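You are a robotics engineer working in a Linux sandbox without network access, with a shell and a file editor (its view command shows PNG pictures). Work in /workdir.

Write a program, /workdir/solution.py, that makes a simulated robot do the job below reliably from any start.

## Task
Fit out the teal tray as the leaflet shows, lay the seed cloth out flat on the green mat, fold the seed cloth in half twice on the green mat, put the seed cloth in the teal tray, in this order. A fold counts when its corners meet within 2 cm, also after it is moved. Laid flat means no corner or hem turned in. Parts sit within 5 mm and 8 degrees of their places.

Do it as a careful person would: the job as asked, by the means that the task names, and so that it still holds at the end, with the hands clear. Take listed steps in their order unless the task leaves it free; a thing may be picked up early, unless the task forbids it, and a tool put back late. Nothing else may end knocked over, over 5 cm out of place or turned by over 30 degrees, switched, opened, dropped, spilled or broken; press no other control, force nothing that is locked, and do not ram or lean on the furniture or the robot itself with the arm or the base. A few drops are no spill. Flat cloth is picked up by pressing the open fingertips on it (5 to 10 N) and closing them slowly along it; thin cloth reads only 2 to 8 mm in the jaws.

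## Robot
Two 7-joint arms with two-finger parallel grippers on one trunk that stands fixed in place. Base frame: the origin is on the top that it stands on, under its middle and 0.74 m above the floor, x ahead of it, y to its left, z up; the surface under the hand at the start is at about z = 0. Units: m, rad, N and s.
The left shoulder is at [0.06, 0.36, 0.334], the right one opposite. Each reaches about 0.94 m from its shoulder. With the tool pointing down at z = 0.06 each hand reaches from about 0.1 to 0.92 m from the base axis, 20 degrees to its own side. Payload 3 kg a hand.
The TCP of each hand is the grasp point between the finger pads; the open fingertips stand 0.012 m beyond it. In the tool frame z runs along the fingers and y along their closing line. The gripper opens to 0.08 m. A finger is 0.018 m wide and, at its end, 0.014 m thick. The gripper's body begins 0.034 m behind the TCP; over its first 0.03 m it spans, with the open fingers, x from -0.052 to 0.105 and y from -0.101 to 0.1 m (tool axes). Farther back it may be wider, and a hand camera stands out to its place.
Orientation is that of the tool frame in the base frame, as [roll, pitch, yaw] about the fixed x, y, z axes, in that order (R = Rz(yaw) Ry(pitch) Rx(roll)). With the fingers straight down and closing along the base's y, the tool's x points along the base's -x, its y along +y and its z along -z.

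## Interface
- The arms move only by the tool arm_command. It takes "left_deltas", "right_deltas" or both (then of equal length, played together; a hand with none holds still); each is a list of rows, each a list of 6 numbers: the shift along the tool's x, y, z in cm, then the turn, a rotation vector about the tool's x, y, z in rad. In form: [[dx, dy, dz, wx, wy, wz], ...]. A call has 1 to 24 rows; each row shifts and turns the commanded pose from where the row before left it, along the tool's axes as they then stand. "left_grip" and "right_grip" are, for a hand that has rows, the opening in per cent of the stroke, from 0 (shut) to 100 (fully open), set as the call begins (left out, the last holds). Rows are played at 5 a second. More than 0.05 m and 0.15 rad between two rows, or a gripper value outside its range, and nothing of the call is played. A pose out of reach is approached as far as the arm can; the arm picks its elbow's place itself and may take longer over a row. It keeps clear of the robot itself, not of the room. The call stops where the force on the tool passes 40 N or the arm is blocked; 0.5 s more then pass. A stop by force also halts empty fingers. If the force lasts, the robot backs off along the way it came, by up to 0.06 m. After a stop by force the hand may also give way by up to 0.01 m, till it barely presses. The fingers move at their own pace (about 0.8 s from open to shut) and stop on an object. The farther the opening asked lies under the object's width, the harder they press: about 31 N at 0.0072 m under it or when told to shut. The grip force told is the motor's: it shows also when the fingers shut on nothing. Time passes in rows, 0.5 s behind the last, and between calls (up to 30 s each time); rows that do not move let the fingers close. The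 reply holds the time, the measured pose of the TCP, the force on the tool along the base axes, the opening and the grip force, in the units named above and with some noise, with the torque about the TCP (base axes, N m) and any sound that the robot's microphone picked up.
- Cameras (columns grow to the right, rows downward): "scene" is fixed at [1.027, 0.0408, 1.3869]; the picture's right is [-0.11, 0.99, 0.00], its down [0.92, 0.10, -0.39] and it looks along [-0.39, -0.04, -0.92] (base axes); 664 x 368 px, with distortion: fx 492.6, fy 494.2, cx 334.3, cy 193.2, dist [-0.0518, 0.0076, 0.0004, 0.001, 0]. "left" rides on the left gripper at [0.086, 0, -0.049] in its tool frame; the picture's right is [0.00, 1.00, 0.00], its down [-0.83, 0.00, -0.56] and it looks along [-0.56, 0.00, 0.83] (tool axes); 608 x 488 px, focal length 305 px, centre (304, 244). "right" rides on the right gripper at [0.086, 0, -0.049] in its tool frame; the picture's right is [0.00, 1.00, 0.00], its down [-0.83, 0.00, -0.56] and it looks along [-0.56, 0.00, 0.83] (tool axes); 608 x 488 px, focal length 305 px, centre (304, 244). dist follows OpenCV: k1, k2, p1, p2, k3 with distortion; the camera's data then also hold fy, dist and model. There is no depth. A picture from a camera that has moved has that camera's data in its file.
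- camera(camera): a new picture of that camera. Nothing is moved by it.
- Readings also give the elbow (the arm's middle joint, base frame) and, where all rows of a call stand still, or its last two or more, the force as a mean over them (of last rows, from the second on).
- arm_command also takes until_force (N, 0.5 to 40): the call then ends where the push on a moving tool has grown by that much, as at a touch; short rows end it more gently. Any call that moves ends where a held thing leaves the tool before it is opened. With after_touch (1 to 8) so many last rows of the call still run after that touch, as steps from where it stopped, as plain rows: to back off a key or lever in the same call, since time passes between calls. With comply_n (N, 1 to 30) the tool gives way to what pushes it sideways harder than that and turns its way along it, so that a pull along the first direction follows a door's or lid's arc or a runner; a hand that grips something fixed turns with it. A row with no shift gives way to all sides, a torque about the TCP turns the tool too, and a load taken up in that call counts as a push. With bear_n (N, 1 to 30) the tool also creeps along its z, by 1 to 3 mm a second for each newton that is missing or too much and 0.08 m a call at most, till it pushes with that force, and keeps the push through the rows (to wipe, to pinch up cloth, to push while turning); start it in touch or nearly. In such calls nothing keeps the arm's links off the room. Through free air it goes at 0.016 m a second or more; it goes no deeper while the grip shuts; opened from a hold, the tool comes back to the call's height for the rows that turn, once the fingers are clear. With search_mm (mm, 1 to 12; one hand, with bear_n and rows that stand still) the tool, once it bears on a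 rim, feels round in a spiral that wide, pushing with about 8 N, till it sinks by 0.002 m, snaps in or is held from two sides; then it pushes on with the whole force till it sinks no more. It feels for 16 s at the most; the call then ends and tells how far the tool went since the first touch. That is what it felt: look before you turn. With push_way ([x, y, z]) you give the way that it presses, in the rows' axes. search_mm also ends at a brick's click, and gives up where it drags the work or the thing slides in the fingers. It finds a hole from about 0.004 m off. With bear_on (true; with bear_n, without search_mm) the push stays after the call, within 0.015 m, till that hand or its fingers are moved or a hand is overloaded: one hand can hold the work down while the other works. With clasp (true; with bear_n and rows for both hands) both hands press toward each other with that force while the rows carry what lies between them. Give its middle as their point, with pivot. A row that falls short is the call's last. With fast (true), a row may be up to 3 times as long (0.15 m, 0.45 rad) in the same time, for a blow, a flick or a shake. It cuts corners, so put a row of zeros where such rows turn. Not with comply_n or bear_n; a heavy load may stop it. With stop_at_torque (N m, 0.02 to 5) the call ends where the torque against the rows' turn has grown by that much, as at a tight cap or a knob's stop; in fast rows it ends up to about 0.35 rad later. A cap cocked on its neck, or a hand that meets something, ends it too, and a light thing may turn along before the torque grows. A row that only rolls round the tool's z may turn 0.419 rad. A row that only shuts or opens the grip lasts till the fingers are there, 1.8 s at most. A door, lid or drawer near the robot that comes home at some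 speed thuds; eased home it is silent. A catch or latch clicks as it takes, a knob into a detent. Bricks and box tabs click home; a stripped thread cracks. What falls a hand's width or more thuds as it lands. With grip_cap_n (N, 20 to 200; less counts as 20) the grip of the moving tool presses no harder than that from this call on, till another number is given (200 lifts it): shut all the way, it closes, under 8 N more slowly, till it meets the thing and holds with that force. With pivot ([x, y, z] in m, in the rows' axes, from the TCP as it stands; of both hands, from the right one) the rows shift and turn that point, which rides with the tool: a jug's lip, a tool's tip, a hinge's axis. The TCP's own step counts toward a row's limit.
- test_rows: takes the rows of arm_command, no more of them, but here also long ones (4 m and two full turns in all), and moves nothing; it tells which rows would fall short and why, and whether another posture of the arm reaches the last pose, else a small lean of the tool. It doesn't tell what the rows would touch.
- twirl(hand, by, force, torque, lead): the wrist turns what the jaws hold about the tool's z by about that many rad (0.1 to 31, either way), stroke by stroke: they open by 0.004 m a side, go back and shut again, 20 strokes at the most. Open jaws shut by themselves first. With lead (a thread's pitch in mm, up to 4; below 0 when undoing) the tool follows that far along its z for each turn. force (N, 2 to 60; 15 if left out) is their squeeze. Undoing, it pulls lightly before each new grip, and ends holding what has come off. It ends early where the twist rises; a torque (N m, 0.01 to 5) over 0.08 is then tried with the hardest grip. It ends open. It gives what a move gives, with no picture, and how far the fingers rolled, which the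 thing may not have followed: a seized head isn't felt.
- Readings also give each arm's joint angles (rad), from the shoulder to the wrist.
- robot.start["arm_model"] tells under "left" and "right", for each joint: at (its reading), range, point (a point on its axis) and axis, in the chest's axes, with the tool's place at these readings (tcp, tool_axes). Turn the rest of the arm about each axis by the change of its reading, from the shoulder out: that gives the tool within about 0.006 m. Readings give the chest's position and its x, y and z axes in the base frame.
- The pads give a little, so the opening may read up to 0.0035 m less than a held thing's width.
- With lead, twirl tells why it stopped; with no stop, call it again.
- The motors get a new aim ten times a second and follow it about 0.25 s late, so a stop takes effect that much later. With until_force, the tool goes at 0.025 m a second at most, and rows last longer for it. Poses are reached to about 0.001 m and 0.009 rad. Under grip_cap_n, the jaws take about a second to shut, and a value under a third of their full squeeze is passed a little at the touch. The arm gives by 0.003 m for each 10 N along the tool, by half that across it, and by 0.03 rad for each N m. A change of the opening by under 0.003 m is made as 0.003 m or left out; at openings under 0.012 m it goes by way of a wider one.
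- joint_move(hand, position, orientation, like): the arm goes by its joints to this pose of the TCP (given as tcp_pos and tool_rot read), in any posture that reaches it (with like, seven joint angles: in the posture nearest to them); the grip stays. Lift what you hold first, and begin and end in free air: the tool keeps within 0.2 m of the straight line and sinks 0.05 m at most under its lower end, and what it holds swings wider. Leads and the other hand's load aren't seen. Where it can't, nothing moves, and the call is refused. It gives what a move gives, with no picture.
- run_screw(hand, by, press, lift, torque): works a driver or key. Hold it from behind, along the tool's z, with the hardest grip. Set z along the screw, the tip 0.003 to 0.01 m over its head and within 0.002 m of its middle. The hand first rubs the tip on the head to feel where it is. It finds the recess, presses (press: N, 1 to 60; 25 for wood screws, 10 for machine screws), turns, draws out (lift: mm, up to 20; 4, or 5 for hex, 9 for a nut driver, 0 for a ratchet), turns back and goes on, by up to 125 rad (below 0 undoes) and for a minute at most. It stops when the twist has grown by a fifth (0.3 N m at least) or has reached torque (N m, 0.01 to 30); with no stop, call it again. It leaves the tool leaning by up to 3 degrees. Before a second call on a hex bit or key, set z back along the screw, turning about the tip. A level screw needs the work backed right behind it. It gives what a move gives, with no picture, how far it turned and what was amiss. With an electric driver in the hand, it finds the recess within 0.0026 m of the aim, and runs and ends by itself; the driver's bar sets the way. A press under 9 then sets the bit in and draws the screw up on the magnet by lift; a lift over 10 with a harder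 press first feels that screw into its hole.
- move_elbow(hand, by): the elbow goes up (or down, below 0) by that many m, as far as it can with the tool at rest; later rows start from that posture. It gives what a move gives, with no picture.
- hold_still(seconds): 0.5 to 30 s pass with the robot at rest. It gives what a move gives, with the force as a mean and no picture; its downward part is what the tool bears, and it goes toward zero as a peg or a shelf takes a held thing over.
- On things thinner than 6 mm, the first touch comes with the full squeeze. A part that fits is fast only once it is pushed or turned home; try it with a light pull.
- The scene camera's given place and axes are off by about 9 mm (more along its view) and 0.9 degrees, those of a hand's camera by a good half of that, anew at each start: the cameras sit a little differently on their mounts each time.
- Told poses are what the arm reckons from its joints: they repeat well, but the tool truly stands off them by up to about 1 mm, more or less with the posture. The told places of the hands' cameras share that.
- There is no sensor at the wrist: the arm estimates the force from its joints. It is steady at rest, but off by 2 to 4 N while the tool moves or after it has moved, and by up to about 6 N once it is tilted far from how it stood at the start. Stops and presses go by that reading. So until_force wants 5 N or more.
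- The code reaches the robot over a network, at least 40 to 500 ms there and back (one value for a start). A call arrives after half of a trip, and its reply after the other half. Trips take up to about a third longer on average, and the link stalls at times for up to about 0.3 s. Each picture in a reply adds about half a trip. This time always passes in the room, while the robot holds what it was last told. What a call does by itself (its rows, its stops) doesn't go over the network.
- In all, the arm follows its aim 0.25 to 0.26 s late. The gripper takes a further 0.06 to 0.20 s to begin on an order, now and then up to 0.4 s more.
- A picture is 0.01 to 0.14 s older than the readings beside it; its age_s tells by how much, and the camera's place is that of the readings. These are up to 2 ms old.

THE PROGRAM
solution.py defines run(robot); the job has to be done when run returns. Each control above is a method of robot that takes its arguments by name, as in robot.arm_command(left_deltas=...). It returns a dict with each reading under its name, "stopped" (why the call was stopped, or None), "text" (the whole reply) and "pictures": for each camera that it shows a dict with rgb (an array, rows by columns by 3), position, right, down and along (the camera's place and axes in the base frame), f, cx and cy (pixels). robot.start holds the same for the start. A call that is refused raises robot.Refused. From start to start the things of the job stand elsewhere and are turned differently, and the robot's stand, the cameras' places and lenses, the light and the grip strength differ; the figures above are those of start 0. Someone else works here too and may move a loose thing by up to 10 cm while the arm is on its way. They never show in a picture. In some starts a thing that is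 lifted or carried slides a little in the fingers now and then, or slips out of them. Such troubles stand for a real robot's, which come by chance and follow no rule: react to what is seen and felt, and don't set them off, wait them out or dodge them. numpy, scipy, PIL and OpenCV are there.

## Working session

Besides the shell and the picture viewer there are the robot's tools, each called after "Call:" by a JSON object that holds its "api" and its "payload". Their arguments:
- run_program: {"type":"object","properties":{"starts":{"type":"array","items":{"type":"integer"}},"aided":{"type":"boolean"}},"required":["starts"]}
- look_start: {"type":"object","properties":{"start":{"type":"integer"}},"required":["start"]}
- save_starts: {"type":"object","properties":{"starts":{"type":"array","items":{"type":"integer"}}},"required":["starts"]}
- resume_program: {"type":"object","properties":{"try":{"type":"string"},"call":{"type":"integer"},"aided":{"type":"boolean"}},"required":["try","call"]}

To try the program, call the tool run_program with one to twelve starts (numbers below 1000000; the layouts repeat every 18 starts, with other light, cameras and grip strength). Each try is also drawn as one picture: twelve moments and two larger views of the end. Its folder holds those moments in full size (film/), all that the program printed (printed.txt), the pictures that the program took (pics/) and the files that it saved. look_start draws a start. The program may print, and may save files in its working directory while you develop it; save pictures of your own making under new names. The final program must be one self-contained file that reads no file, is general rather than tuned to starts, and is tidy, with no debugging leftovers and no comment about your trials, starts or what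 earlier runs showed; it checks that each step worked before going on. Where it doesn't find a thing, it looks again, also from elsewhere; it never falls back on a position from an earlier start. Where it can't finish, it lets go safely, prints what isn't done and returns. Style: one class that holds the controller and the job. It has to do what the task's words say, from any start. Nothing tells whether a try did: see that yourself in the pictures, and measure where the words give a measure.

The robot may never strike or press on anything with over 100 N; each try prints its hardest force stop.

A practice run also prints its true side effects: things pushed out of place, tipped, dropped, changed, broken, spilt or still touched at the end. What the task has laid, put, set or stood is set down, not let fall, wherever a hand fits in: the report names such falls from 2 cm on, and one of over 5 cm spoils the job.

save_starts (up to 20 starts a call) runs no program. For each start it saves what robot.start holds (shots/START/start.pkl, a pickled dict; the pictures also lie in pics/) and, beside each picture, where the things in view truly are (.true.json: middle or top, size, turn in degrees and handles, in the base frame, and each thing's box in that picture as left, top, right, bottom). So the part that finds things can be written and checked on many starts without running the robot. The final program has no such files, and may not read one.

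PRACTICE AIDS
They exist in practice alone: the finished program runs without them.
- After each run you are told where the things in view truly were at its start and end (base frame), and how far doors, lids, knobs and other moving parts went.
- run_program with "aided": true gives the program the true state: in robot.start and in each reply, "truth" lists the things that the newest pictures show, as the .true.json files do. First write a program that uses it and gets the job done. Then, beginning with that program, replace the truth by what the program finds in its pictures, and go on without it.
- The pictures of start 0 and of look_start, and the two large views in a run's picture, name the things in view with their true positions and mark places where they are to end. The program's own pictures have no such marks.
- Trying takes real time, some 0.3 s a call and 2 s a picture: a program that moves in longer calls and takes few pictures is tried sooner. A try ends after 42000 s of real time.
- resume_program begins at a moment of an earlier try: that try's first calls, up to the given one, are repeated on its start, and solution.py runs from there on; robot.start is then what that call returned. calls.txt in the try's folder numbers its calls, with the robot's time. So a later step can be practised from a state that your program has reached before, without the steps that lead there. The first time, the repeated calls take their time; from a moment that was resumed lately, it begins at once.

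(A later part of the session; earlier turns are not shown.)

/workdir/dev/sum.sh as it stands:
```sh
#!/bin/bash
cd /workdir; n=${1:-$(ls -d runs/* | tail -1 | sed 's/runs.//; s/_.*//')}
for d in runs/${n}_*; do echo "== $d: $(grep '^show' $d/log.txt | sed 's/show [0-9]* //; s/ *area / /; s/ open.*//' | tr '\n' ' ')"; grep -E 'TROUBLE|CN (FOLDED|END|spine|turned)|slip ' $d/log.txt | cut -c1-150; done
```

Call:
{"api": "run_program", "payload": {"starts": [0,1,2,3,4,5,7,9,11,12,13,14], "aided": true}}

```text
start 0: the program ran to its end; ended at 476 s after 280 calls; force stops 0; side effects: none; picture: runs/051_start0/film.png
truly, at the start (base frame, m): teal tray middle [0.513, 0.325, 0.016], turned 94.0 degrees; bamboo lath middle [0.463, -0.451, 0.012], turned 130.0 degrees; bamboo lath middle [0.539, -0.345, 0.022], turned 89.0 degrees; bamboo lath middle [0.54, -0.291, 0.022], turned 89.0 degrees; bamboo lath middle [0.484, -0.207, 0.01], turned -92.0 degrees; seed cloth middle [0.461, -0.041, 0.025], its own corners [[0.562, -0.03, 0.008], [0.491, -0.025, 0.001], [0.372, -0.034, 0.001], [0.482, -0.079, 0.03]], 14% lying open; green mat top [0.51, 0.005, 0.0], turned 90.0 degrees; teal tray top [0.519, 0.325, 0.016], turned 94.0 degrees; parts board middle [0.51, -0.318, 0.014], turned 89.0 degrees; leaflet middle [0.202, 0.034, 0.133], turned 77.0 degrees
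truly, at the end (base frame, m): teal tray middle [0.513, 0.325, 0.016], turned 94.0 degrees; bamboo lath middle [0.463, -0.451, 0.012], turned 130.0 degrees; bamboo lath middle [0.539, -0.345, 0.022], turned 89.0 degrees; bamboo lath middle [0.54, -0.291, 0.022], turned 89.0 degrees; bamboo lath middle [0.484, -0.207, 0.01], turned -92.0 degrees; white seed label middle [0.371, -0.285, 0.049], turned 89.0 degrees; seed cloth middle [0.535, 0.329, 0.013], its own corners [[0.466, 0.262, 0.006], [0.475, 0.241, 0.014], [0.473, 0.236, 0.015], [0.467, 0.265, 0.005]], 25% lying open; green mat top [0.51, 0.005, 0.0], turned 90.0 degrees; teal tray top [0.519, 0.325, 0.016], turned 94.0 degrees; parts board middle [0.51, -0.318, 0.014], turned 89.0 degrees

start 1: the program ran to its end; ended at 378 s after 180 calls; force stops 0; side effects: none; picture: runs/051_start1/film.png
truly, at the start (base frame, m): teal tray middle [0.537, 0.33, 0.016], turned 84.0 degrees; bamboo lath middle [0.475, -0.436, 0.006], turned -90.0 degrees; bamboo lath middle [0.56, -0.337, 0.022], turned 90.0 degrees; bamboo lath middle [0.56, -0.283, 0.022], turned 90.0 degrees; bamboo lath middle [0.457, -0.2, 0.01], turned 90.0 degrees; white seed label middle [0.391, -0.28, 0.049], turned 90.0 degrees; seed cloth middle [0.449, -0.056, 0.022], its own corners [[0.538, -0.081, 0.011], [0.474, -0.035, 0.001], [0.375, -0.03, 0.001], [0.477, -0.103, 0.001]], 15% lying open; green mat top [0.51, 0.005, 0.0], turned 90.0 degrees; teal tray top [0.544, 0.33, 0.016], turned 84.0 degrees; parts board middle [0.53, -0.31, 0.014], turned 90.0 degrees
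truly, at the end (base frame, m): teal tray middle [0.537, 0.33, 0.016], turned 84.0 degrees; bamboo lath middle [0.475, -0.436, 0.006], turned -90.0 degrees; bamboo lath middle [0.56, -0.337, 0.022], turned 90.0 degrees; bamboo lath middle [0.56, -0.283, 0.022], turned 90.0 degrees; bamboo lath middle [0.457, -0.2, 0.01], turned 90.0 degrees; white seed label middle [0.391, -0.28, 0.049], turned 90.0 degrees; seed cloth middle [0.536, 0.006, 0.002], its own corners [[0.694, 0.164, 0.003], [0.688, -0.148, 0.009], [0.382, -0.151, 0.014], [0.393, 0.163, 0.016]], 98% lying open; green mat top [0.51, 0.005, 0.0], turned 90.0 degrees; teal tray top [0.544, 0.33, 0.016], turned 84.0 degrees; leaflet middle [0.187, -0.035, 0.133], turned 99.0 degrees; parts board middle [0.53, -0.31, 0.014], turned 90.0 degrees
the cloth would not lie flat

start 2: the program ran to its end; ended at 257 s after 130 calls; force stops 0; side effects: none; picture: runs/051_start2/film.png
truly, at the start (base frame, m): teal tray middle [0.536, 0.38, 0.016], turned 88.0 degrees; bamboo lath middle [0.459, -0.391, 0.006], turned -82.0 degrees; bamboo lath middle [0.56, -0.287, 0.022], turned 90.0 degrees; bamboo lath middle [0.56, -0.233, 0.022], turned 90.0 degrees; bamboo lath middle [0.537, -0.169, 0.022], turned -90.0 degrees; white seed label middle [0.391, -0.23, 0.049], turned 90.0 degrees; seed cloth middle [0.506, 0.066, 0.024], its own corners [[0.611, 0.073, 0.005], [0.519, 0.092, 0.001], [0.425, 0.088, 0.001], [0.503, 0.024, 0.001]], 16% lying open; green mat top [0.51, 0.055, 0.0], turned 90.0 degrees; teal tray top [0.542, 0.38, 0.016], turned 88.0 degrees; parts board middle [0.53, -0.26, 0.014], turned 90.0 degrees
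truly, at the end (base frame, m): teal tray middle [0.536, 0.38, 0.016], turned 88.0 degrees; bamboo lath middle [0.459, -0.391, 0.006], turned -82.0 degrees; bamboo lath middle [0.56, -0.287, 0.022], turned 90.0 degrees; bamboo lath middle [0.56, -0.233, 0.022], turned 90.0 degrees; bamboo lath middle [0.537, -0.169, 0.022], turned -90.0 degrees; white seed label middle [0.391, -0.23, 0.049], turned 90.0 degrees; seed cloth middle [0.562, 0.384, 0.013], its own corners [[0.505, 0.288, 0.014], [0.515, 0.307, 0.007], [0.484, 0.316, 0.005], [0.477, 0.319, 0.013]], 28% lying open; green mat top [0.51, 0.055, 0.0], turned 90.0 degrees; teal tray top [0.542, 0.38, 0.016], turned 88.0 degrees; parts board middle [0.53, -0.26, 0.014], turned 90.0 degrees

start 3: the program ran to its end; ended at 473 s after 268 calls; force stops 0; side effects: none; picture: runs/051_start3/film.png
truly, at the start (base frame, m): teal tray middle [0.552, 0.326, 0.016], turned 78.0 degrees; bamboo lath middle [0.406, -0.376, 0.018], turned 65.0 degrees; bamboo lath middle [0.549, -0.34, 0.022], turned 79.0 degrees; bamboo lath middle [0.559, -0.287, 0.022], turned 79.0 degrees; bamboo lath middle [0.586, -0.208, 0.015], turned -88.0 degrees; white seed label middle [0.393, -0.252, 0.049], turned 79.0 degrees; seed cloth middle [0.453, -0.013, 0.026], its own corners [[0.55, 0.013, 0.021], [0.487, 0.009, 0.001], [0.355, -0.012, 0.001], [0.481, -0.047, 0.016]], 15% lying open; green mat top [0.51, 0.005, 0.0], turned 90.0 degrees; teal tray top [0.559, 0.324, 0.016], turned 78.0 degrees; parts board middle [0.524, -0.308, 0.014], turned 79.0 degrees
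truly, at the end (base frame, m): teal tray middle [0.552, 0.326, 0.016], turned 78.0 degrees; bamboo lath middle [0.397, -0.385, 0.018], turned 68.0 degrees; bamboo lath middle [0.538, -0.341, 0.022], turned 82.0 degrees; bamboo lath middle [0.545, -0.288, 0.022], turned 82.0 degrees; bamboo lath middle [0.568, -0.272, 0.029], turned 82.0 degrees; white seed label middle [0.378, -0.263, 0.049], turned 83.0 degrees; seed cloth middle [0.555, -0.008, 0.002], its own corners [[0.702, -0.177, 0.002], [0.722, 0.136, 0.001], [0.418, 0.161, 0.016], [0.389, -0.149, 0.001]], 99% lying open; green mat top [0.51, 0.005, 0.0], turned 90.0 degrees; teal tray top [0.559, 0.324, 0.016], turned 78.0 degrees; parts board middle [0.511, -0.311, 0.014], turned 83.0 degrees; leaflet middle [0.197, 0.028, 0.133], turned 91.0 degrees
the cloth would not lie flat

start 4: the program ran to its end; ended at 404 s after 192 calls; force stops 0; side effects: none; picture: runs/051_start4/film.png
truly, at the start (base frame, m): teal tray middle [0.522, 0.372, 0.016], turned 94.0 degrees; bamboo lath middle [0.356, -0.233, 0.006], turned 4.0 degrees; bamboo lath middle [0.56, -0.287, 0.022], turned 90.0 degrees; bamboo lath middle [0.56, -0.233, 0.022], turned 90.0 degrees; bamboo lath middle [0.577, -0.146, 0.012], turned 175.0 degrees; white seed label middle [0.391, -0.23, 0.049], turned 90.0 degrees; seed cloth middle [0.447, 0.104, 0.026], its own corners [[0.55, 0.122, 0.013], [0.466, 0.117, 0.001], [0.357, 0.12, 0.001], [0.464, 0.063, 0.04]], 15% lying open; green mat top [0.51, 0.055, 0.0], turned 90.0 degrees; teal tray top [0.528, 0.372, 0.016], turned 94.0 degrees; parts board middle [0.53, -0.26, 0.014], turned 90.0 degrees
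truly, at the end (base frame, m): teal tray middle [0.522, 0.372, 0.016], turned 94.0 degrees; bamboo lath middle [0.356, -0.233, 0.006], turned 4.0 degrees; bamboo lath middle [0.56, -0.287, 0.022], turned 90.0 degrees; bamboo lath middle [0.56, -0.233, 0.022], turned 90.0 degrees; bamboo lath middle [0.577, -0.146, 0.012], turned 175.0 degrees; white seed label middle [0.391, -0.23, 0.049], turned 90.0 degrees; seed cloth middle [0.543, 0.376, 0.013], its own corners [[0.486, 0.288, 0.007], [0.489, 0.288, 0.012], [0.47, 0.302, 0.005], [0.48, 0.302, 0.005]], 25% lying open; green mat top [0.51, 0.055, 0.0], turned 90.0 degrees; teal tray top [0.528, 0.372, 0.016], turned 94.0 degrees; parts board middle [0.53, -0.26, 0.014], turned 90.0 degrees

start 5: the program ran to its end; ended at 418 s after 250 calls; force stops 0; side effects: none; picture: runs/051_start5/film.png
truly, at the start (base frame, m): teal tray middle [0.509, 0.225, 0.016], turned 83.0 degrees; bamboo lath middle [0.424, -0.535, 0.011], turned 61.0 degrees; bamboo lath middle [0.519, -0.441, 0.022], turned 84.0 degrees; bamboo lath middle [0.525, -0.387, 0.022], turned 84.0 degrees; bamboo lath middle [0.422, -0.312, 0.019], turned -98.0 degrees; white seed label middle [0.357, -0.366, 0.049], turned 84.0 degrees; seed cloth middle [0.474, -0.092, 0.021], its own corners [[0.575, -0.084, 0.012], [0.502, -0.07, 0.001], [0.387, -0.08, 0.001], [0.489, -0.13, 0.001]], 17% lying open; green mat top [0.51, -0.095, 0.0], turned 90.0 degrees; teal tray top [0.515, 0.224, 0.016], turned 83.0 degrees; parts board middle [0.492, -0.411, 0.014], turned 84.0 degrees
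truly, at the end (base frame, m): teal tray middle [0.509, 0.225, 0.016], turned 83.0 degrees; bamboo lath middle [0.424, -0.535, 0.011], turned 61.0 degrees; bamboo lath middle [0.519, -0.441, 0.022], turned 84.0 degrees; bamboo lath middle [0.525, -0.387, 0.022], turned 84.0 degrees; bamboo lath middle [0.422, -0.312, 0.019], turned -98.0 degrees; white seed label middle [0.357, -0.366, 0.049], turned 84.0 degrees; seed cloth middle [0.535, 0.215, 0.012], its own corners [[0.492, 0.117, 0.005], [0.431, 0.161, 0.005], [0.43, 0.177, 0.013], [0.47, 0.151, 0.008]], 30% lying open; green mat top [0.51, -0.095, 0.0], turned 90.0 degrees; teal tray top [0.515, 0.224, 0.016], turned 83.0 degrees; parts board middle [0.492, -0.411, 0.014], turned 84.0 degrees

start 7: the program ran to its end; ended at 283 s after 158 calls; force stops 0; side effects: none; picture: runs/051_start7/film.png
truly, at the start (base frame, m): teal tray middle [0.508, 0.233, 0.016], turned 88.0 degrees; bamboo lath middle [0.456, -0.515, 0.018], turned 108.0 degrees; bamboo lath middle [0.548, -0.435, 0.022], turned 89.0 degrees; bamboo lath middle [0.549, -0.381, 0.022], turned 89.0 degrees; bamboo lath middle [0.512, -0.314, 0.022], turned 94.0 degrees; white seed label middle [0.381, -0.374, 0.049], turned 89.0 degrees; seed cloth middle [0.515, -0.073, 0.024], its own corners [[0.618, -0.055, 0.026], [0.548, -0.05, 0.001], [0.447, -0.044, 0.001], [0.551, -0.106, 0.001]], 15% lying open; green mat top [0.51, -0.095, 0.0], turned 90.0 degrees; teal tray top [0.515, 0.232, 0.016], turned 88.0 degrees; parts board middle [0.519, -0.408, 0.014], turned 89.0 degrees; leaflet middle [0.195, -0.077, 0.133], turned 90.0 degrees
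truly, at the end (base frame, m): teal tray middle [0.508, 0.233, 0.016], turned 88.0 degrees; bamboo lath middle [0.456, -0.515, 0.018], turned 108.0 degrees; bamboo lath middle [0.548, -0.435, 0.022], turned 89.0 degrees; bamboo lath middle [0.549, -0.381, 0.022], turned 89.0 degrees; bamboo lath middle [0.512, -0.316, 0.022], turned 92.0 degrees; white seed label middle [0.381, -0.374, 0.049], turned 89.0 degrees; seed cloth middle [0.53, 0.235, 0.015], its own corners [[0.45, 0.172, 0.009], [0.461, 0.163, 0.005], [0.466, 0.152, 0.005], [0.483, 0.154, 0.007]], 24% lying open; green mat top [0.51, -0.095, 0.0], turned 90.0 degrees; teal tray top [0.515, 0.233, 0.016], turned 88.0 degrees; parts board middle [0.519, -0.408, 0.014], turned 89.0 degrees

start 9: the program ran to its end; ended at 280 s after 164 calls; force stops 0; side effects: none; picture: runs/051_start9/film.png
truly, at the start (base frame, m): teal tray middle [0.514, 0.329, 0.016], turned 95.0 degrees; bamboo lath middle [0.581, -0.47, 0.011], turned -138.0 degrees; bamboo lath middle [0.539, -0.342, 0.022], turned 90.0 degrees; bamboo lath middle [0.539, -0.288, 0.022], turned 90.0 degrees; bamboo lath middle [0.509, -0.213, 0.016], turned 76.0 degrees; white seed label middle [0.37, -0.286, 0.049], turned 90.0 degrees; seed cloth middle [0.452, -0.017, 0.021], its own corners [[0.558, -0.043, 0.018], [0.473, -0.025, 0.001], [0.359, -0.014, 0.001], [0.484, -0.042, 0.034]], 17% lying open; green mat top [0.51, 0.005, 0.0], turned 90.0 degrees; teal tray top [0.521, 0.33, 0.016], turned 95.0 degrees; parts board middle [0.509, -0.315, 0.014], turned 90.0 degrees; leaflet middle [0.163, -0.013, 0.133], turned 91.0 degrees
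truly, at the end (base frame, m): teal tray middle [0.514, 0.329, 0.016], turned 95.0 degrees; bamboo lath middle [0.581, -0.47, 0.011], turned -138.0 degrees; bamboo lath middle [0.539, -0.342, 0.022], turned 90.0 degrees; bamboo lath middle [0.539, -0.288, 0.022], turned 90.0 degrees; bamboo lath middle [0.509, -0.213, 0.016], turned 76.0 degrees; white seed label middle [0.37, -0.286, 0.049], turned 90.0 degrees; seed cloth middle [0.534, 0.34, 0.014], its own corners [[0.485, 0.265, 0.005], [0.486, 0.25, 0.005], [0.48, 0.248, 0.008], [0.47, 0.264, 0.009]], 24% lying open; green mat top [0.51, 0.005, 0.0], turned 90.0 degrees; teal tray top [0.521, 0.33, 0.016], turned 95.0 degrees; parts board middle [0.509, -0.315, 0.014], turned 90.0 degrees

start 11: the program ran to its end; ended at 286 s after 138 calls; force stops 0; side effects: none; picture: runs/051_start11/film.png
truly, at the start (base frame, m): teal tray middle [0.529, 0.371, 0.016], turned 83.0 degrees; bamboo lath middle [0.586, -0.407, 0.006], turned -100.0 degrees; bamboo lath middle [0.56, -0.287, 0.022], turned 90.0 degrees; bamboo lath middle [0.56, -0.233, 0.022], turned 90.0 degrees; bamboo lath middle [0.56, -0.179, 0.022], turned 90.0 degrees; white seed label middle [0.391, -0.23, 0.049], turned 90.0 degrees; seed cloth middle [0.515, 0.068, 0.025], its own corners [[0.613, 0.069, 0.009], [0.547, 0.085, 0.001], [0.436, 0.126, 0.001], [0.526, 0.015, 0.001]], 16% lying open; green mat top [0.51, 0.055, 0.0], turned 90.0 degrees; teal tray top [0.536, 0.371, 0.016], turned 83.0 degrees; parts board middle [0.53, -0.26, 0.014], turned 90.0 degrees
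truly, at the end (base frame, m): teal tray middle [0.529, 0.372, 0.016], turned 83.0 degrees; bamboo lath middle [0.586, -0.407, 0.006], turned -100.0 degrees; bamboo lath middle [0.558, -0.288, 0.022], turned 91.0 degrees; bamboo lath middle [0.558, -0.234, 0.022], turned 91.0 degrees; bamboo lath middle [0.557, -0.18, 0.022], turned 91.0 degrees; white seed label middle [0.39, -0.233, 0.049], turned 91.0 degrees; seed cloth middle [0.485, 0.036, 0.01], its own corners [[0.406, -0.139, 0.016], [0.498, -0.019, 0.001], [0.652, 0.146, 0.001], [0.568, 0.104, 0.024]], 32% lying open; green mat top [0.51, 0.055, 0.0], turned 90.0 degrees; teal tray top [0.536, 0.371, 0.016], turned 83.0 degrees; leaflet middle [0.196, 0.027, 0.133], turned 100.0 degrees; parts board middle [0.528, -0.261, 0.014], turned 91.0 degrees
the cloth would not lie flat

start 12: the program ran to its end; ended at 335 s after 199 calls; force stops 0; side effects: none; picture: runs/051_start12/film.png
truly, at the start (base frame, m): teal tray middle [0.536, 0.227, 0.016], turned 79.0 degrees; bamboo lath middle [0.569, -0.535, 0.015], turned 63.0 degrees; bamboo lath middle [0.556, -0.444, 0.022], turned 91.0 degrees; bamboo lath middle [0.555, -0.39, 0.022], turned 91.0 degrees; bamboo lath middle [0.612, -0.336, 0.022], turned 86.0 degrees; white seed label middle [0.386, -0.39, 0.049], turned 91.0 degrees; seed cloth middle [0.513, -0.054, 0.021], its own corners [[0.611, -0.07, 0.013], [0.545, -0.035, 0.001], [0.427, -0.02, 0.001], [0.536, -0.104, 0.001]], 15% lying open; green mat top [0.51, -0.095, 0.0], turned 90.0 degrees; teal tray top [0.542, 0.225, 0.016], turned 79.0 degrees; parts board middle [0.526, -0.417, 0.014], turned 91.0 degrees; leaflet middle [0.208, -0.085, 0.133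], turned 83.0 degrees
truly, at the end (base frame, m): teal tray middle [0.536, 0.227, 0.016], turned 79.0 degrees; bamboo lath middle [0.569, -0.535, 0.015], turned 63.0 degrees; bamboo lath middle [0.556, -0.444, 0.022], turned 91.0 degrees; bamboo lath middle [0.555, -0.39, 0.022], turned 91.0 degrees; bamboo lath middle [0.612, -0.336, 0.022], turned 86.0 degrees; white seed label middle [0.386, -0.39, 0.049], turned 91.0 degrees; seed cloth middle [0.553, 0.224, 0.013], its own corners [[0.457, 0.182, 0.006], [0.477, 0.157, 0.005], [0.475, 0.158, 0.013], [0.468, 0.182, 0.028]], 24% lying open; green mat top [0.51, -0.095, 0.0], turned 90.0 degrees; teal tray top [0.542, 0.225, 0.016], turned 79.0 degrees; parts board middle [0.526, -0.417, 0.014], turned 91.0 degrees

start 13: the program ran to its end; ended at 388 s after 224 calls; force stops 0; side effects: none; picture: runs/051_start13/film.png
truly, at the start (base frame, m): teal tray middle [0.535, 0.322, 0.016], turned 94.0 degrees; bamboo lath middle [0.502, -0.472, 0.01], turned -58.0 degrees; bamboo lath middle [0.55, -0.338, 0.022], turned 80.0 degrees; bamboo lath middle [0.56, -0.284, 0.022], turned 80.0 degrees; bamboo lath middle [0.569, -0.231, 0.022], turned 80.0 degrees; white seed label middle [0.394, -0.251, 0.049], turned 80.0 degrees; seed cloth middle [0.49, -0.059, 0.021], its own corners [[0.587, -0.042, 0.018], [0.52, -0.035, 0.001], [0.401, -0.048, 0.001], [0.523, -0.089, 0.001]], 16% lying open; green mat top [0.51, 0.005, 0.0], turned 90.0 degrees; teal tray top [0.542, 0.322, 0.016], turned 94.0 degrees; parts board middle [0.525, -0.306, 0.014], turned 80.0 degrees; leaflet middle [0.202, 0.021, 0.133], turned 93.0 degrees
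truly, at the end (base frame, m): teal tray middle [0.535, 0.322, 0.016], turned 94.0 degrees; bamboo lath middle [0.497, -0.471, 0.01], turned -56.0 degrees; bamboo lath middle [0.538, -0.335, 0.022], turned 83.0 degrees; bamboo lath middle [0.545, -0.282, 0.022], turned 82.0 degrees; bamboo lath middle [0.552, -0.228, 0.022], turned 82.0 degrees; white seed label middle [0.377, -0.258, 0.049], turned 83.0 degrees; seed cloth middle [0.55, 0.326, 0.012], its own corners [[0.49, 0.249, 0.021], [0.489, 0.254, 0.019], [0.471, 0.256, 0.005], [0.482, 0.239, 0.005]], 25% lying open; green mat top [0.51, 0.005, 0.0], turned 90.0 degrees; teal tray top [0.542, 0.322, 0.016], turned 94.0 degrees; parts board middle [0.511, -0.304, 0.014], turned 83.0 degrees

start 14: the program ran to its end; ended at 281 s after 132 calls; force stops 0; side effects: none; picture: runs/051_start14/film.png
truly, at the start (base frame, m): teal tray middle [0.507, 0.321, 0.016], turned 87.0 degrees; bamboo lath middle [0.511, -0.497, 0.011], turned 165.0 degrees; bamboo lath middle [0.546, -0.349, 0.022], turned 88.0 degrees; bamboo lath middle [0.548, -0.295, 0.022], turned 88.0 degrees; bamboo lath middle [0.549, -0.241, 0.022], turned 88.0 degrees; seed cloth middle [0.446, 0.018, 0.025], its own corners [[0.547, 0.01, 0.008], [0.459, 0.01, 0.001], [0.386, 0.028, 0.001], [0.476, -0.001, 0.039]], 16% lying open; green mat top [0.51, 0.005, 0.0], turned 90.0 degrees; teal tray top [0.514, 0.321, 0.016], turned 87.0 degrees; parts board middle [0.517, -0.321, 0.014], turned 88.0 degrees; leaflet middle [0.194, -0.019, 0.133], turned 93.0 degrees
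truly, at the end (base frame, m): teal tray middle [0.507, 0.321, 0.016], turned 87.0 degrees; bamboo lath middle [0.511, -0.497, 0.011], turned 165.0 degrees; bamboo lath middle [0.546, -0.349, 0.022], turned 88.0 degrees; bamboo lath middle [0.548, -0.295, 0.022], turned 88.0 degrees; bamboo lath middle [0.549, -0.241, 0.022], turned 88.0 degrees; white seed label middle [0.379, -0.286, 0.049], turned 88.0 degrees; seed cloth middle [0.532, 0.06, 0.004], its own corners [[0.675, 0.195, 0.019], [0.461, 0.178, 0.005], [0.43, -0.086, 0.008], [0.686, -0.083, 0.001]], 80% lying open; green mat top [0.51, 0.005, 0.0], turned 90.0 degrees; teal tray top [0.514, 0.321, 0.016], turned 87.0 degrees; leaflet middle [0.194, -0.019, 0.133], turned 93.0 degrees; parts board middle [0.517, -0.321, 0.014], turned 88.0 degrees
the cloth would not lie flat
```

```bash
cd /workdir && dev/sum.sh
```

```text
== runs/051_start0:  0.12  0.21  0.41  0.56  0.68 sweep 1.00 sweep 0.99 sweep 0.99  0.99 sweep 0.90 sweep 0.89 sweep 0.90 sweep 0.89 sweep 0.89 sweep 0.89  0.89 sweep 0.99 FLAT 1.01 fold 1.01 fold 0.51 stack 0.25 end 
   CN FOLDED [[484,165,5],[486,-151,8],[482,-154,14],[485,162,19]] pairs 8 14 all 319 0.019
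   CN FOLDED [[456,-12,1],[464,-28,11],[461,-40,6],[456,-2,1]] pairs 10 13 all 39 0.043
   CN spine [[450,-17,1],[457,-40,10],[455,-50,7],[451,-6,1]] pairs 11 11 all 45 0.056
   CN turned [[476,97,1],[487,75,9],[487,65,7],[475,109,1]] pairs 10 12 all 46 0.1
   CN END [[466,262,6],[475,241,14],[473,236,15],[467,265,5]] pairs 3 5 all 31 0.049
== runs/051_start1:  0.12  0.21  0.31  0.31  0.33  0.75  0.72  0.82 sweep 0.98 sweep 0.99 sweep 0.99 sweep 0.99  0.99 
TROUBLE the cloth would not lie flat
== runs/051_start11:  0.14  0.29  0.30  0.31  0.35  0.28  0.29  0.35  0.46 
  56.6 slip      l [542 224 380] F[ 0 -1  1] w2.7 g20 | r [ 541 -112  380] F[-1  1 -2] w3.3 g20 |  rt159
TROUBLE the cloth would not lie flat
== runs/051_start12:  0.13  0.32 sweep 0.82 sweep 0.83 sweep 0.83 sweep 0.83 sweep 0.84 sweep 0.84  0.84 sweep 0.88 sweep 0.98 FLAT 0.99 fold 0.99 fold 0.51 stack 0.26 end 
   CN FOLDED [[479,67,8],[485,60,3],[486,-251,5],[489,-248,19]] pairs 10 15 all 318 0.019
   CN FOLDED [[465,-132,6],[499,-147,2],[503,-156,28],[478,-135,29]] pairs 27 28 all 50 0.029
   CN spine [[462,-133,5],[496,-162,1],[496,-163,8],[475,-141,20]] pairs 7 21 all 45 0.044
   CN turned [[425,22,4],[448,-15,1],[447,-16,6],[433,4,17]] pairs 5 24 all 44 0.087
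   CN END [[457,182,6],[477,157,5],[475,158,13],[468,182,28]] pairs 8 25 all 35 0.04
== runs/051_start13:  0.13  0.34  0.33  0.34  0.58 sweep 0.95 sweep 0.96 sweep 0.97 sweep 0.97  0.97 sweep 0.91 sweep 0.99 FLAT 0.99 fold 0.99 fold 0.50 stack 0.25 end 
  77.3 slip      l [540 169 381] F[ 1 -4  1] w2.0 g39 | r [ 541 -160  380] F[1 4 2] w3.4 g17 |  rt213
   CN FOLDED [[483,-151,14],[486,-146,9],[486,166,10],[482,160,16]] pairs 8 9 all 317 0.016
   CN FOLDED [[466,-37,13],[465,-30,12],[446,-10,1],[449,-4,1]] pairs 7 7 all 39 0.025
   CN spine [[471,-45,15],[469,-39,14],[448,-22,1],[449,-15,1]] pairs 6 7 all 40 0.045
   CN turned [[497,78,10],[495,83,11],[474,98,1],[475,105,1]] pairs 5 7 all 36 0.088
   CN END [[490,249,21],[489,254,19],[471,256,5],[482,239,5]] pairs 5 20 all 26 0.038
== runs/051_start14:  0.14  0.25  0.26  0.40  0.29  0.38  0.35  0.36  0.44 
 108.5 slip      l [539 170 380] F[-1  0  0] w2.9 g33 | r [ 541 -164  380] F[1 1 0] w2.5 g33 |  rt343
TROUBLE the cloth would not lie flat
== runs/051_start2:  0.14  0.24  0.23  0.78 sweep 1.01 FLAT 1.00 fold 1.00 fold 0.51 stack 0.28 end 
   CN FOLDED [[485,-105,2],[484,209,1],[480,216,10],[485,-100,17]] pairs 12 16 all 321 0.017
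   CN FOLDED [[504,-19,3],[519,6,1],[482,20,1],[472,8,10]] pairs 18 29 all 48 0.043
   CN spine [[504,-22,4],[516,-1,2],[480,15,2],[477,6,11]] pairs 13 24 all 44 0.067
   CN turned [[500,118,1],[516,139,2],[483,156,1],[474,153,7]] pairs 11 26 all 45 0.109
   CN END [[505,288,14],[515,307,7],[484,316,5],[477,319,13]] pairs 11 23 all 42 0.036
== runs/051_start3:  0.12  0.42  0.50  0.50  0.37  0.50 sweep 0.98 sweep 0.98  0.97 sweep 0.95 sweep 0.97 sweep 0.97 sweep 0.94  0.97 sweep 0.88 sweep 0.91 sweep 0.91 sweep 0.96 sweep 0.95 sweep 0.96  0.98 
TROUBLE the cloth would not lie flat
== runs/051_start4:  0.12  0.37  0.58 sweep 1.00 sweep 0.99 sweep 0.99 sweep 0.99  0.99 sweep 0.99 sweep 1.00 FLAT 1.00 fold 1.00 fold 0.51 stack 0.26 end 
   CN FOLDED [[483,217,1],[483,-99,2],[478,-99,7],[479,211,2]] pairs 7 7 all 316 0.015
   CN FOLDED [[485,5,1],[485,2,6],[461,15,5],[472,28,1]] pairs 6 17 all 29 0.027
   CN spine [[490,-12,1],[491,-14,6],[467,-3,4],[477,12,1]] pairs 5 18 all 30 0.045
   CN turned [[496,113,1],[497,110,6],[474,125,5],[486,136,1]] pairs 6 17 all 29 0.087
   CN END [[486,288,7],[489,288,12],[470,302,5],[480,302,5]] pairs 6 10 all 25 0.044
== runs/051_start5:  0.15  0.34  0.70 sweep 0.85 sweep 0.88 sweep 0.89 sweep 0.89 sweep 0.87 sweep 0.87  0.86 sweep 0.87 sweep 0.90 sweep 0.90 sweep 0.98  0.98 FLAT 1.00 fold 1.00 fold 0.51 stack 0.27 end 
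   CN FOLDED [[516,89,1],[493,68,15],[482,-245,15],[486,-227,1]] pairs 23 34 all 336 0.023
   CN FOLDED [[518,-120,1],[453,-125,1],[452,-134,8],[498,-148,7]] pairs 11 35 all 68 0.042
   CN spine [[517,-123,1],[452,-134,1],[450,-136,8],[495,-155,1]] pairs 8 39 all 69 0.049
   CN turned [[486,-53,1],[416,-6,1],[413,1,2],[457,-22,2]] pairs 8 42 all 91 0.087
   CN END [[492,117,5],[431,161,5],[430,177,13],[470,151,8]] pairs 18 40 all 87 0.036
== runs/051_start7:  0.12  0.32  0.43 sweep 0.99 sweep 0.99 sweep 0.99  1.00 FLAT 1.01 fold 1.01 fold 0.52 stack 0.26 end 
  53.9 slip      l [541  72 379] F[-1 -1  0] w3.5 g34 | r [ 540 -264  380] F[1 2 0] w2.3 g34 |  rt177
   CN FOLDED [[482,-253,16],[490,60,21],[484,67,5],[483,-248,1]] pairs 16 18 all 320 0.021
   CN FOLDED [[458,-137,9],[460,-128,1],[473,-153,1],[485,-149,3]] pairs 12 13 all 33 0.031
   CN spine [[464,-141,6],[461,-135,1],[474,-161,1],[490,-157,3]] pairs 8 17 all 36 0.048
   CN turned [[451,-5,5],[455,3,1],[466,-22,1],[482,-18,3]] pairs 10 17 all 34 0.09
   CN END [[450,172,9],[461,163,5],[466,152,5],[483,154,7]] pairs 12 15 all 38 0.052
== runs/051_start9:  0.15  0.31  0.53  0.37  0.81 sweep 0.98 sweep 0.99 FLAT 1.00 fold 1.00 fold 0.51 stack 0.24 end 
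  80.3 slip      l [539 171 380] F[0 0 1] w1.7 g41 | r [ 540 -161  380] F[0 3 0] w1.7 g42 |  rt273
   CN FOLDED [[482,167,12],[486,160,2],[486,-155,4],[479,-146,5]] pairs 11 13 all 322 0.017
   CN FOLDED [[486,-26,1],[494,-25,1],[477,-53,4],[465,-39,1]] pairs 8 19 all 33 0.038
   CN spine [[490,-40,1],[500,-39,1],[473,-65,6],[468,-49,3]] pairs 10 17 all 38 0.06
   CN turned [[507,103,1],[517,104,1],[492,79,3],[485,95,1]] pairs 10 18 all 35 0.103
   CN END [[485,265,5],[486,250,5],[480,248,8],[470,264,9]] pairs 7 15 all 22 0.049
```

```bash
cd /workdir && ls && ls src dev && wc -l src/*.py && cat src/a_head.py && cat dev/build.sh dev/sum.sh dev/see.sh
```

```text
__pycache__
dev
pics
runs
shots
solution.py
src
start0
v
dev:
a1.py
a2.py
base.py
build.sh
cal006.pkl
dbg.py
ed.py
last.sh
mont.py
old
r_all.py
r_cloth.py
r_flat.py
r_parts.py
see.sh
sum.sh
t_cal.py
t_cl.py
t_find.py
t_force.py
t_gap.py
t_hand.py
t_label.py
t_off.py
t_pair.py
t_parts.py
t_pass.py
t_pk.py
t_pk2.py
t_pk3.py
t_size.py
tools.py

src:
a_head.py
b_vision.py
c_parts_vision.py
d_cloth_vision.py
e_class.py
f_parts.py
g_cloth.py
  162 src/a_head.py
  167 src/b_vision.py
  160 src/c_parts_vision.py
  183 src/d_cloth_vision.py
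  217 src/e_class.py
  321 src/f_parts.py
  287 src/g_cloth.py
 1497 total
"""Fit out the sprouting tray, lay the seed cloth flat, fold it twice and put it in the tray."""
from itertools import combinations, product
from types import SimpleNamespace

import cv2
import numpy as np
from scipy.optimize import least_squares
from scipy.spatial.transform import Rotation

HANDS = ("left", "right")
SIDE = {"left": 1.0, "right": -1.0}
OTHER = {"left": "right", "right": "left"}
UP = np.array([0.0, 0.0, 1.0])

# The hand, in its tool frame (m).
TIP = 0.012
STROKE = 0.08
CAMERA_MOUNT = np.array([0.086, 0.0, -0.049])
FLIP = np.diag([-1.0, 1.0, -1.0])
HAND_BOXES = (((-0.034, -0.101, -0.12), (0.034, 0.101, -0.034)),
              ((-0.052, -0.025, -0.12), (0.105, 0.025, -0.034)))
REACH = 0.79
SAFE_HEIGHT = 0.17
# Nearer to its shoulder than this, an arm is too stiff to press gently on the table.
STIFF_RANGE = 0.425

# The things of the job (m).
CLOTH = 0.313
LAYER = 0.0012
TRAY = np.array([0.229, 0.229, 0.031])
TRAY_FLOOR = 0.004
SLOTS = (0.078, 0.026, -0.026, -0.078)
POCKET = np.array([-0.1218, 0.0])
POCKET_FLOOR = 0.012
POCKET_THROAT = 0.0295
BOARD = np.array([0.3, 0.2, 0.008])
RIBS = (-0.04, 0.1)
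HOLDER = np.array([-0.1395, 0.03])
LATH = np.array([0.218, 0.024, 0.012])
PLATE = np.array([0.002, 0.056, 0.032])
STAKE = np.array([0.002, 0.014, 0.05])
PLATE_HEIGHT = STAKE[2] + PLATE[2] / 2

# A pinch across a hem: how far inside it the inner fingertip stands, and the opening (m).
HEM_DEPTH = 0.034
HEM_OPENING = 0.044
# The same for a pinch across the spine of the folded cloth.
SPINE_DEPTH = 0.06
SPINE_OPENING = 0.068
# How far inside a hem the shut fingers stand as they begin to smooth it out.
SWEEP_DEPTH = 0.085

# The two folds: the way from the right hand to the left one, the way in which the spine is laid,
# and where the folded cloth's middle comes to lie, from the mat's middle.
FOLDS = (SimpleNamespace(line=np.pi / 2, lay=0.0, place=(0.025, 0.0), inset=0.02, opening=0.044, lean=0.0, shift=0.0),
         SimpleNamespace(line=0.0, lay=np.pi / 2, place=(0.025, 0.0), inset=0.018, opening=0.07, lean=0.3, shift=-0.002))

# The mat's colour as log(G/R), log(G/B); every picture is balanced to it.
MAT_CHROMA = np.array([0.27, 0.16])


# ---------------------------------------------------------------- geometry

def unit(v):
    v = np.asarray(v, float)
    return v / np.maximum(np.linalg.norm(v, axis=-1, keepdims=True), 1e-12)


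def wrap(angle, period=2 * np.pi):
    return (angle + period / 2) % period - period / 2


def ramp(values, low, high):
    return np.clip((values - low) / (high - low), 0, 1)


def heading(v):
    return float(np.arctan2(v[1], v[0]))


def way(angle):
    return np.array([np.cos(angle), np.sin(angle)])


def cross(a, b):
    return a[..., 0] * b[..., 1] - a[..., 1] * b[..., 0]


def at(xy, z):
    xy = np.asarray(xy, float)[..., :2]
    return np.concatenate([xy, np.broadcast_to(z, xy.shape[:-1])[..., None]], -1)


def turned(yaw, pitch=0.0, roll=0.0):
    return Rotation.from_euler("xyz", [roll, pitch, yaw]).as_matrix()


def pose(xy, z, yaw, pitch=0.0, roll=0.0):
    """A hand's pose: fingers down, the camera behind them as seen along yaw.

    Pitch swings the fingertips ahead and roll swings them to the left. Yaw is not wrapped.
    """
    return np.array([xy[0], xy[1], z, yaw, pitch, roll], float)


def leaning(xy, z, yaw, lean):
    """A pose whose fingertips are swung away from the robot, whatever its yaw."""
    return pose(xy, z, yaw, lean * np.cos(yaw), -lean * np.sin(yaw))


def tool_axes(p):
    return Rotation.from_euler("yxz", [-p[4], p[5], p[3]]).as_matrix() @ FLIP


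def raised(p, by):
    return p + [0, 0, by, 0, 0, 0]


def shifted(p, by):
    return p + [by[0], by[1], 0, 0, 0, 0]


def left_of(v):
    return np.array([-v[1], v[0]])


def beside(place, offset, z):
    """The upright place at an offset in a thing's own level axes."""
    return pose(place[:2] + turned(place[3])[:2, :2] @ offset, z, place[3])


def bringing(held, goal):
    """The hand's pose that has a thing at a goal, given the thing's place in the hand's upright axes."""
    p = pose(goal, goal[2], goal[3] - held[3], held[4] - goal[4], goal[5])
    p[:3] -= tool_axes(p) @ FLIP @ held[:3]
    return p


def camera_pose(xy, z, yaw, pitch=0.0, roll=0.0):
    """The pose that puts a hand's camera at a point."""
    p = pose(xy, z, yaw, pitch, roll)
    p[:3] -= tool_axes(p) @ CAMERA_MOUNT
    return p


def outline(corners, spacing, inset=0.0):
    """Points along a level polygon (anticlockwise), with their tangents and outward normals."""
    points, tangents = [], []
    for a, b in zip(corners, np.roll(corners, -1, 0)):
        length = np.linalg.norm(b - a)
        steps = np.linspace(inset, length - inset, spacing)[:, None]
        points.append(a + steps * unit(b - a))
        tangents.append(np.tile(unit(b - a), (spacing, 1)))
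    tangents = np.vstack(tangents)
    return np.vstack(points), tangents, np.cross(tangents, UP)


def rectangle(centre, yaw, length, width, z=0.0):
    signs = np.array([[-1, -1], [1, -1], [1, 1], [-1, 1]])
    return at(np.asarray(centre)[:2] + (signs * [length / 2, width / 2]) @ turned(yaw)[:2, :2].T, z)


#!/bin/bash
# build.sh runner [show.pkl]
cd /workdir; cat src/*.py dev/dbg.py > solution.py
if [ -n "$2" ]; then python3 - "$2" >> solution.py <<'P'
import sys,pickle,base64
d=pickle.load(open(sys.argv[1],'rb')); d.pop('edge',None)
print('_STATE = %r'%base64.b64encode(pickle.dumps(d)))
P
fi
cat dev/$1.py >> solution.py; python3 -m py_compile solution.py; date
#!/bin/bash
cd /workdir; n=${1:-$(ls -d runs/* | tail -1 | sed 's/runs.//; s/_.*//')}
for d in runs/${n}_*; do echo "== $d: $(grep '^show' $d/log.txt | sed 's/show [0-9]* //; s/ *area / /; s/ open.*//' | tr '\n' ' ')"; grep -E 'TROUBLE|CN (FOLDED|END|spine|turned)|slip ' $d/log.txt | cut -c1-150; done
#!/bin/bash
cd /workdir; date; d=$(ls -d runs/* | tail -1); echo $d; grep -v -E '^   (snap|corners)' $d/log.txt | cut -c1-200; python3 dev/mont.py v/a.png ${1:-3} ${2:-0.55} $d/snap_*.png; python3 dev/mont.py v/b.png 3 0.8 $d/show_*.png
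python3 - <<'Q'
import cv2,numpy as np
a=cv2.imread('/workdir/v/a.png');b=cv2.imread('/workdir/v/b.png')
w=max(a.shape[1],b.shape[1]); P=lambda i:np.pad(i,((0,0),(0,w-i.shape[1]),(0,0)))
cv2.imwrite('/workdir/v/a.png',np.vstack([P(a),P(b)]))
Q
```

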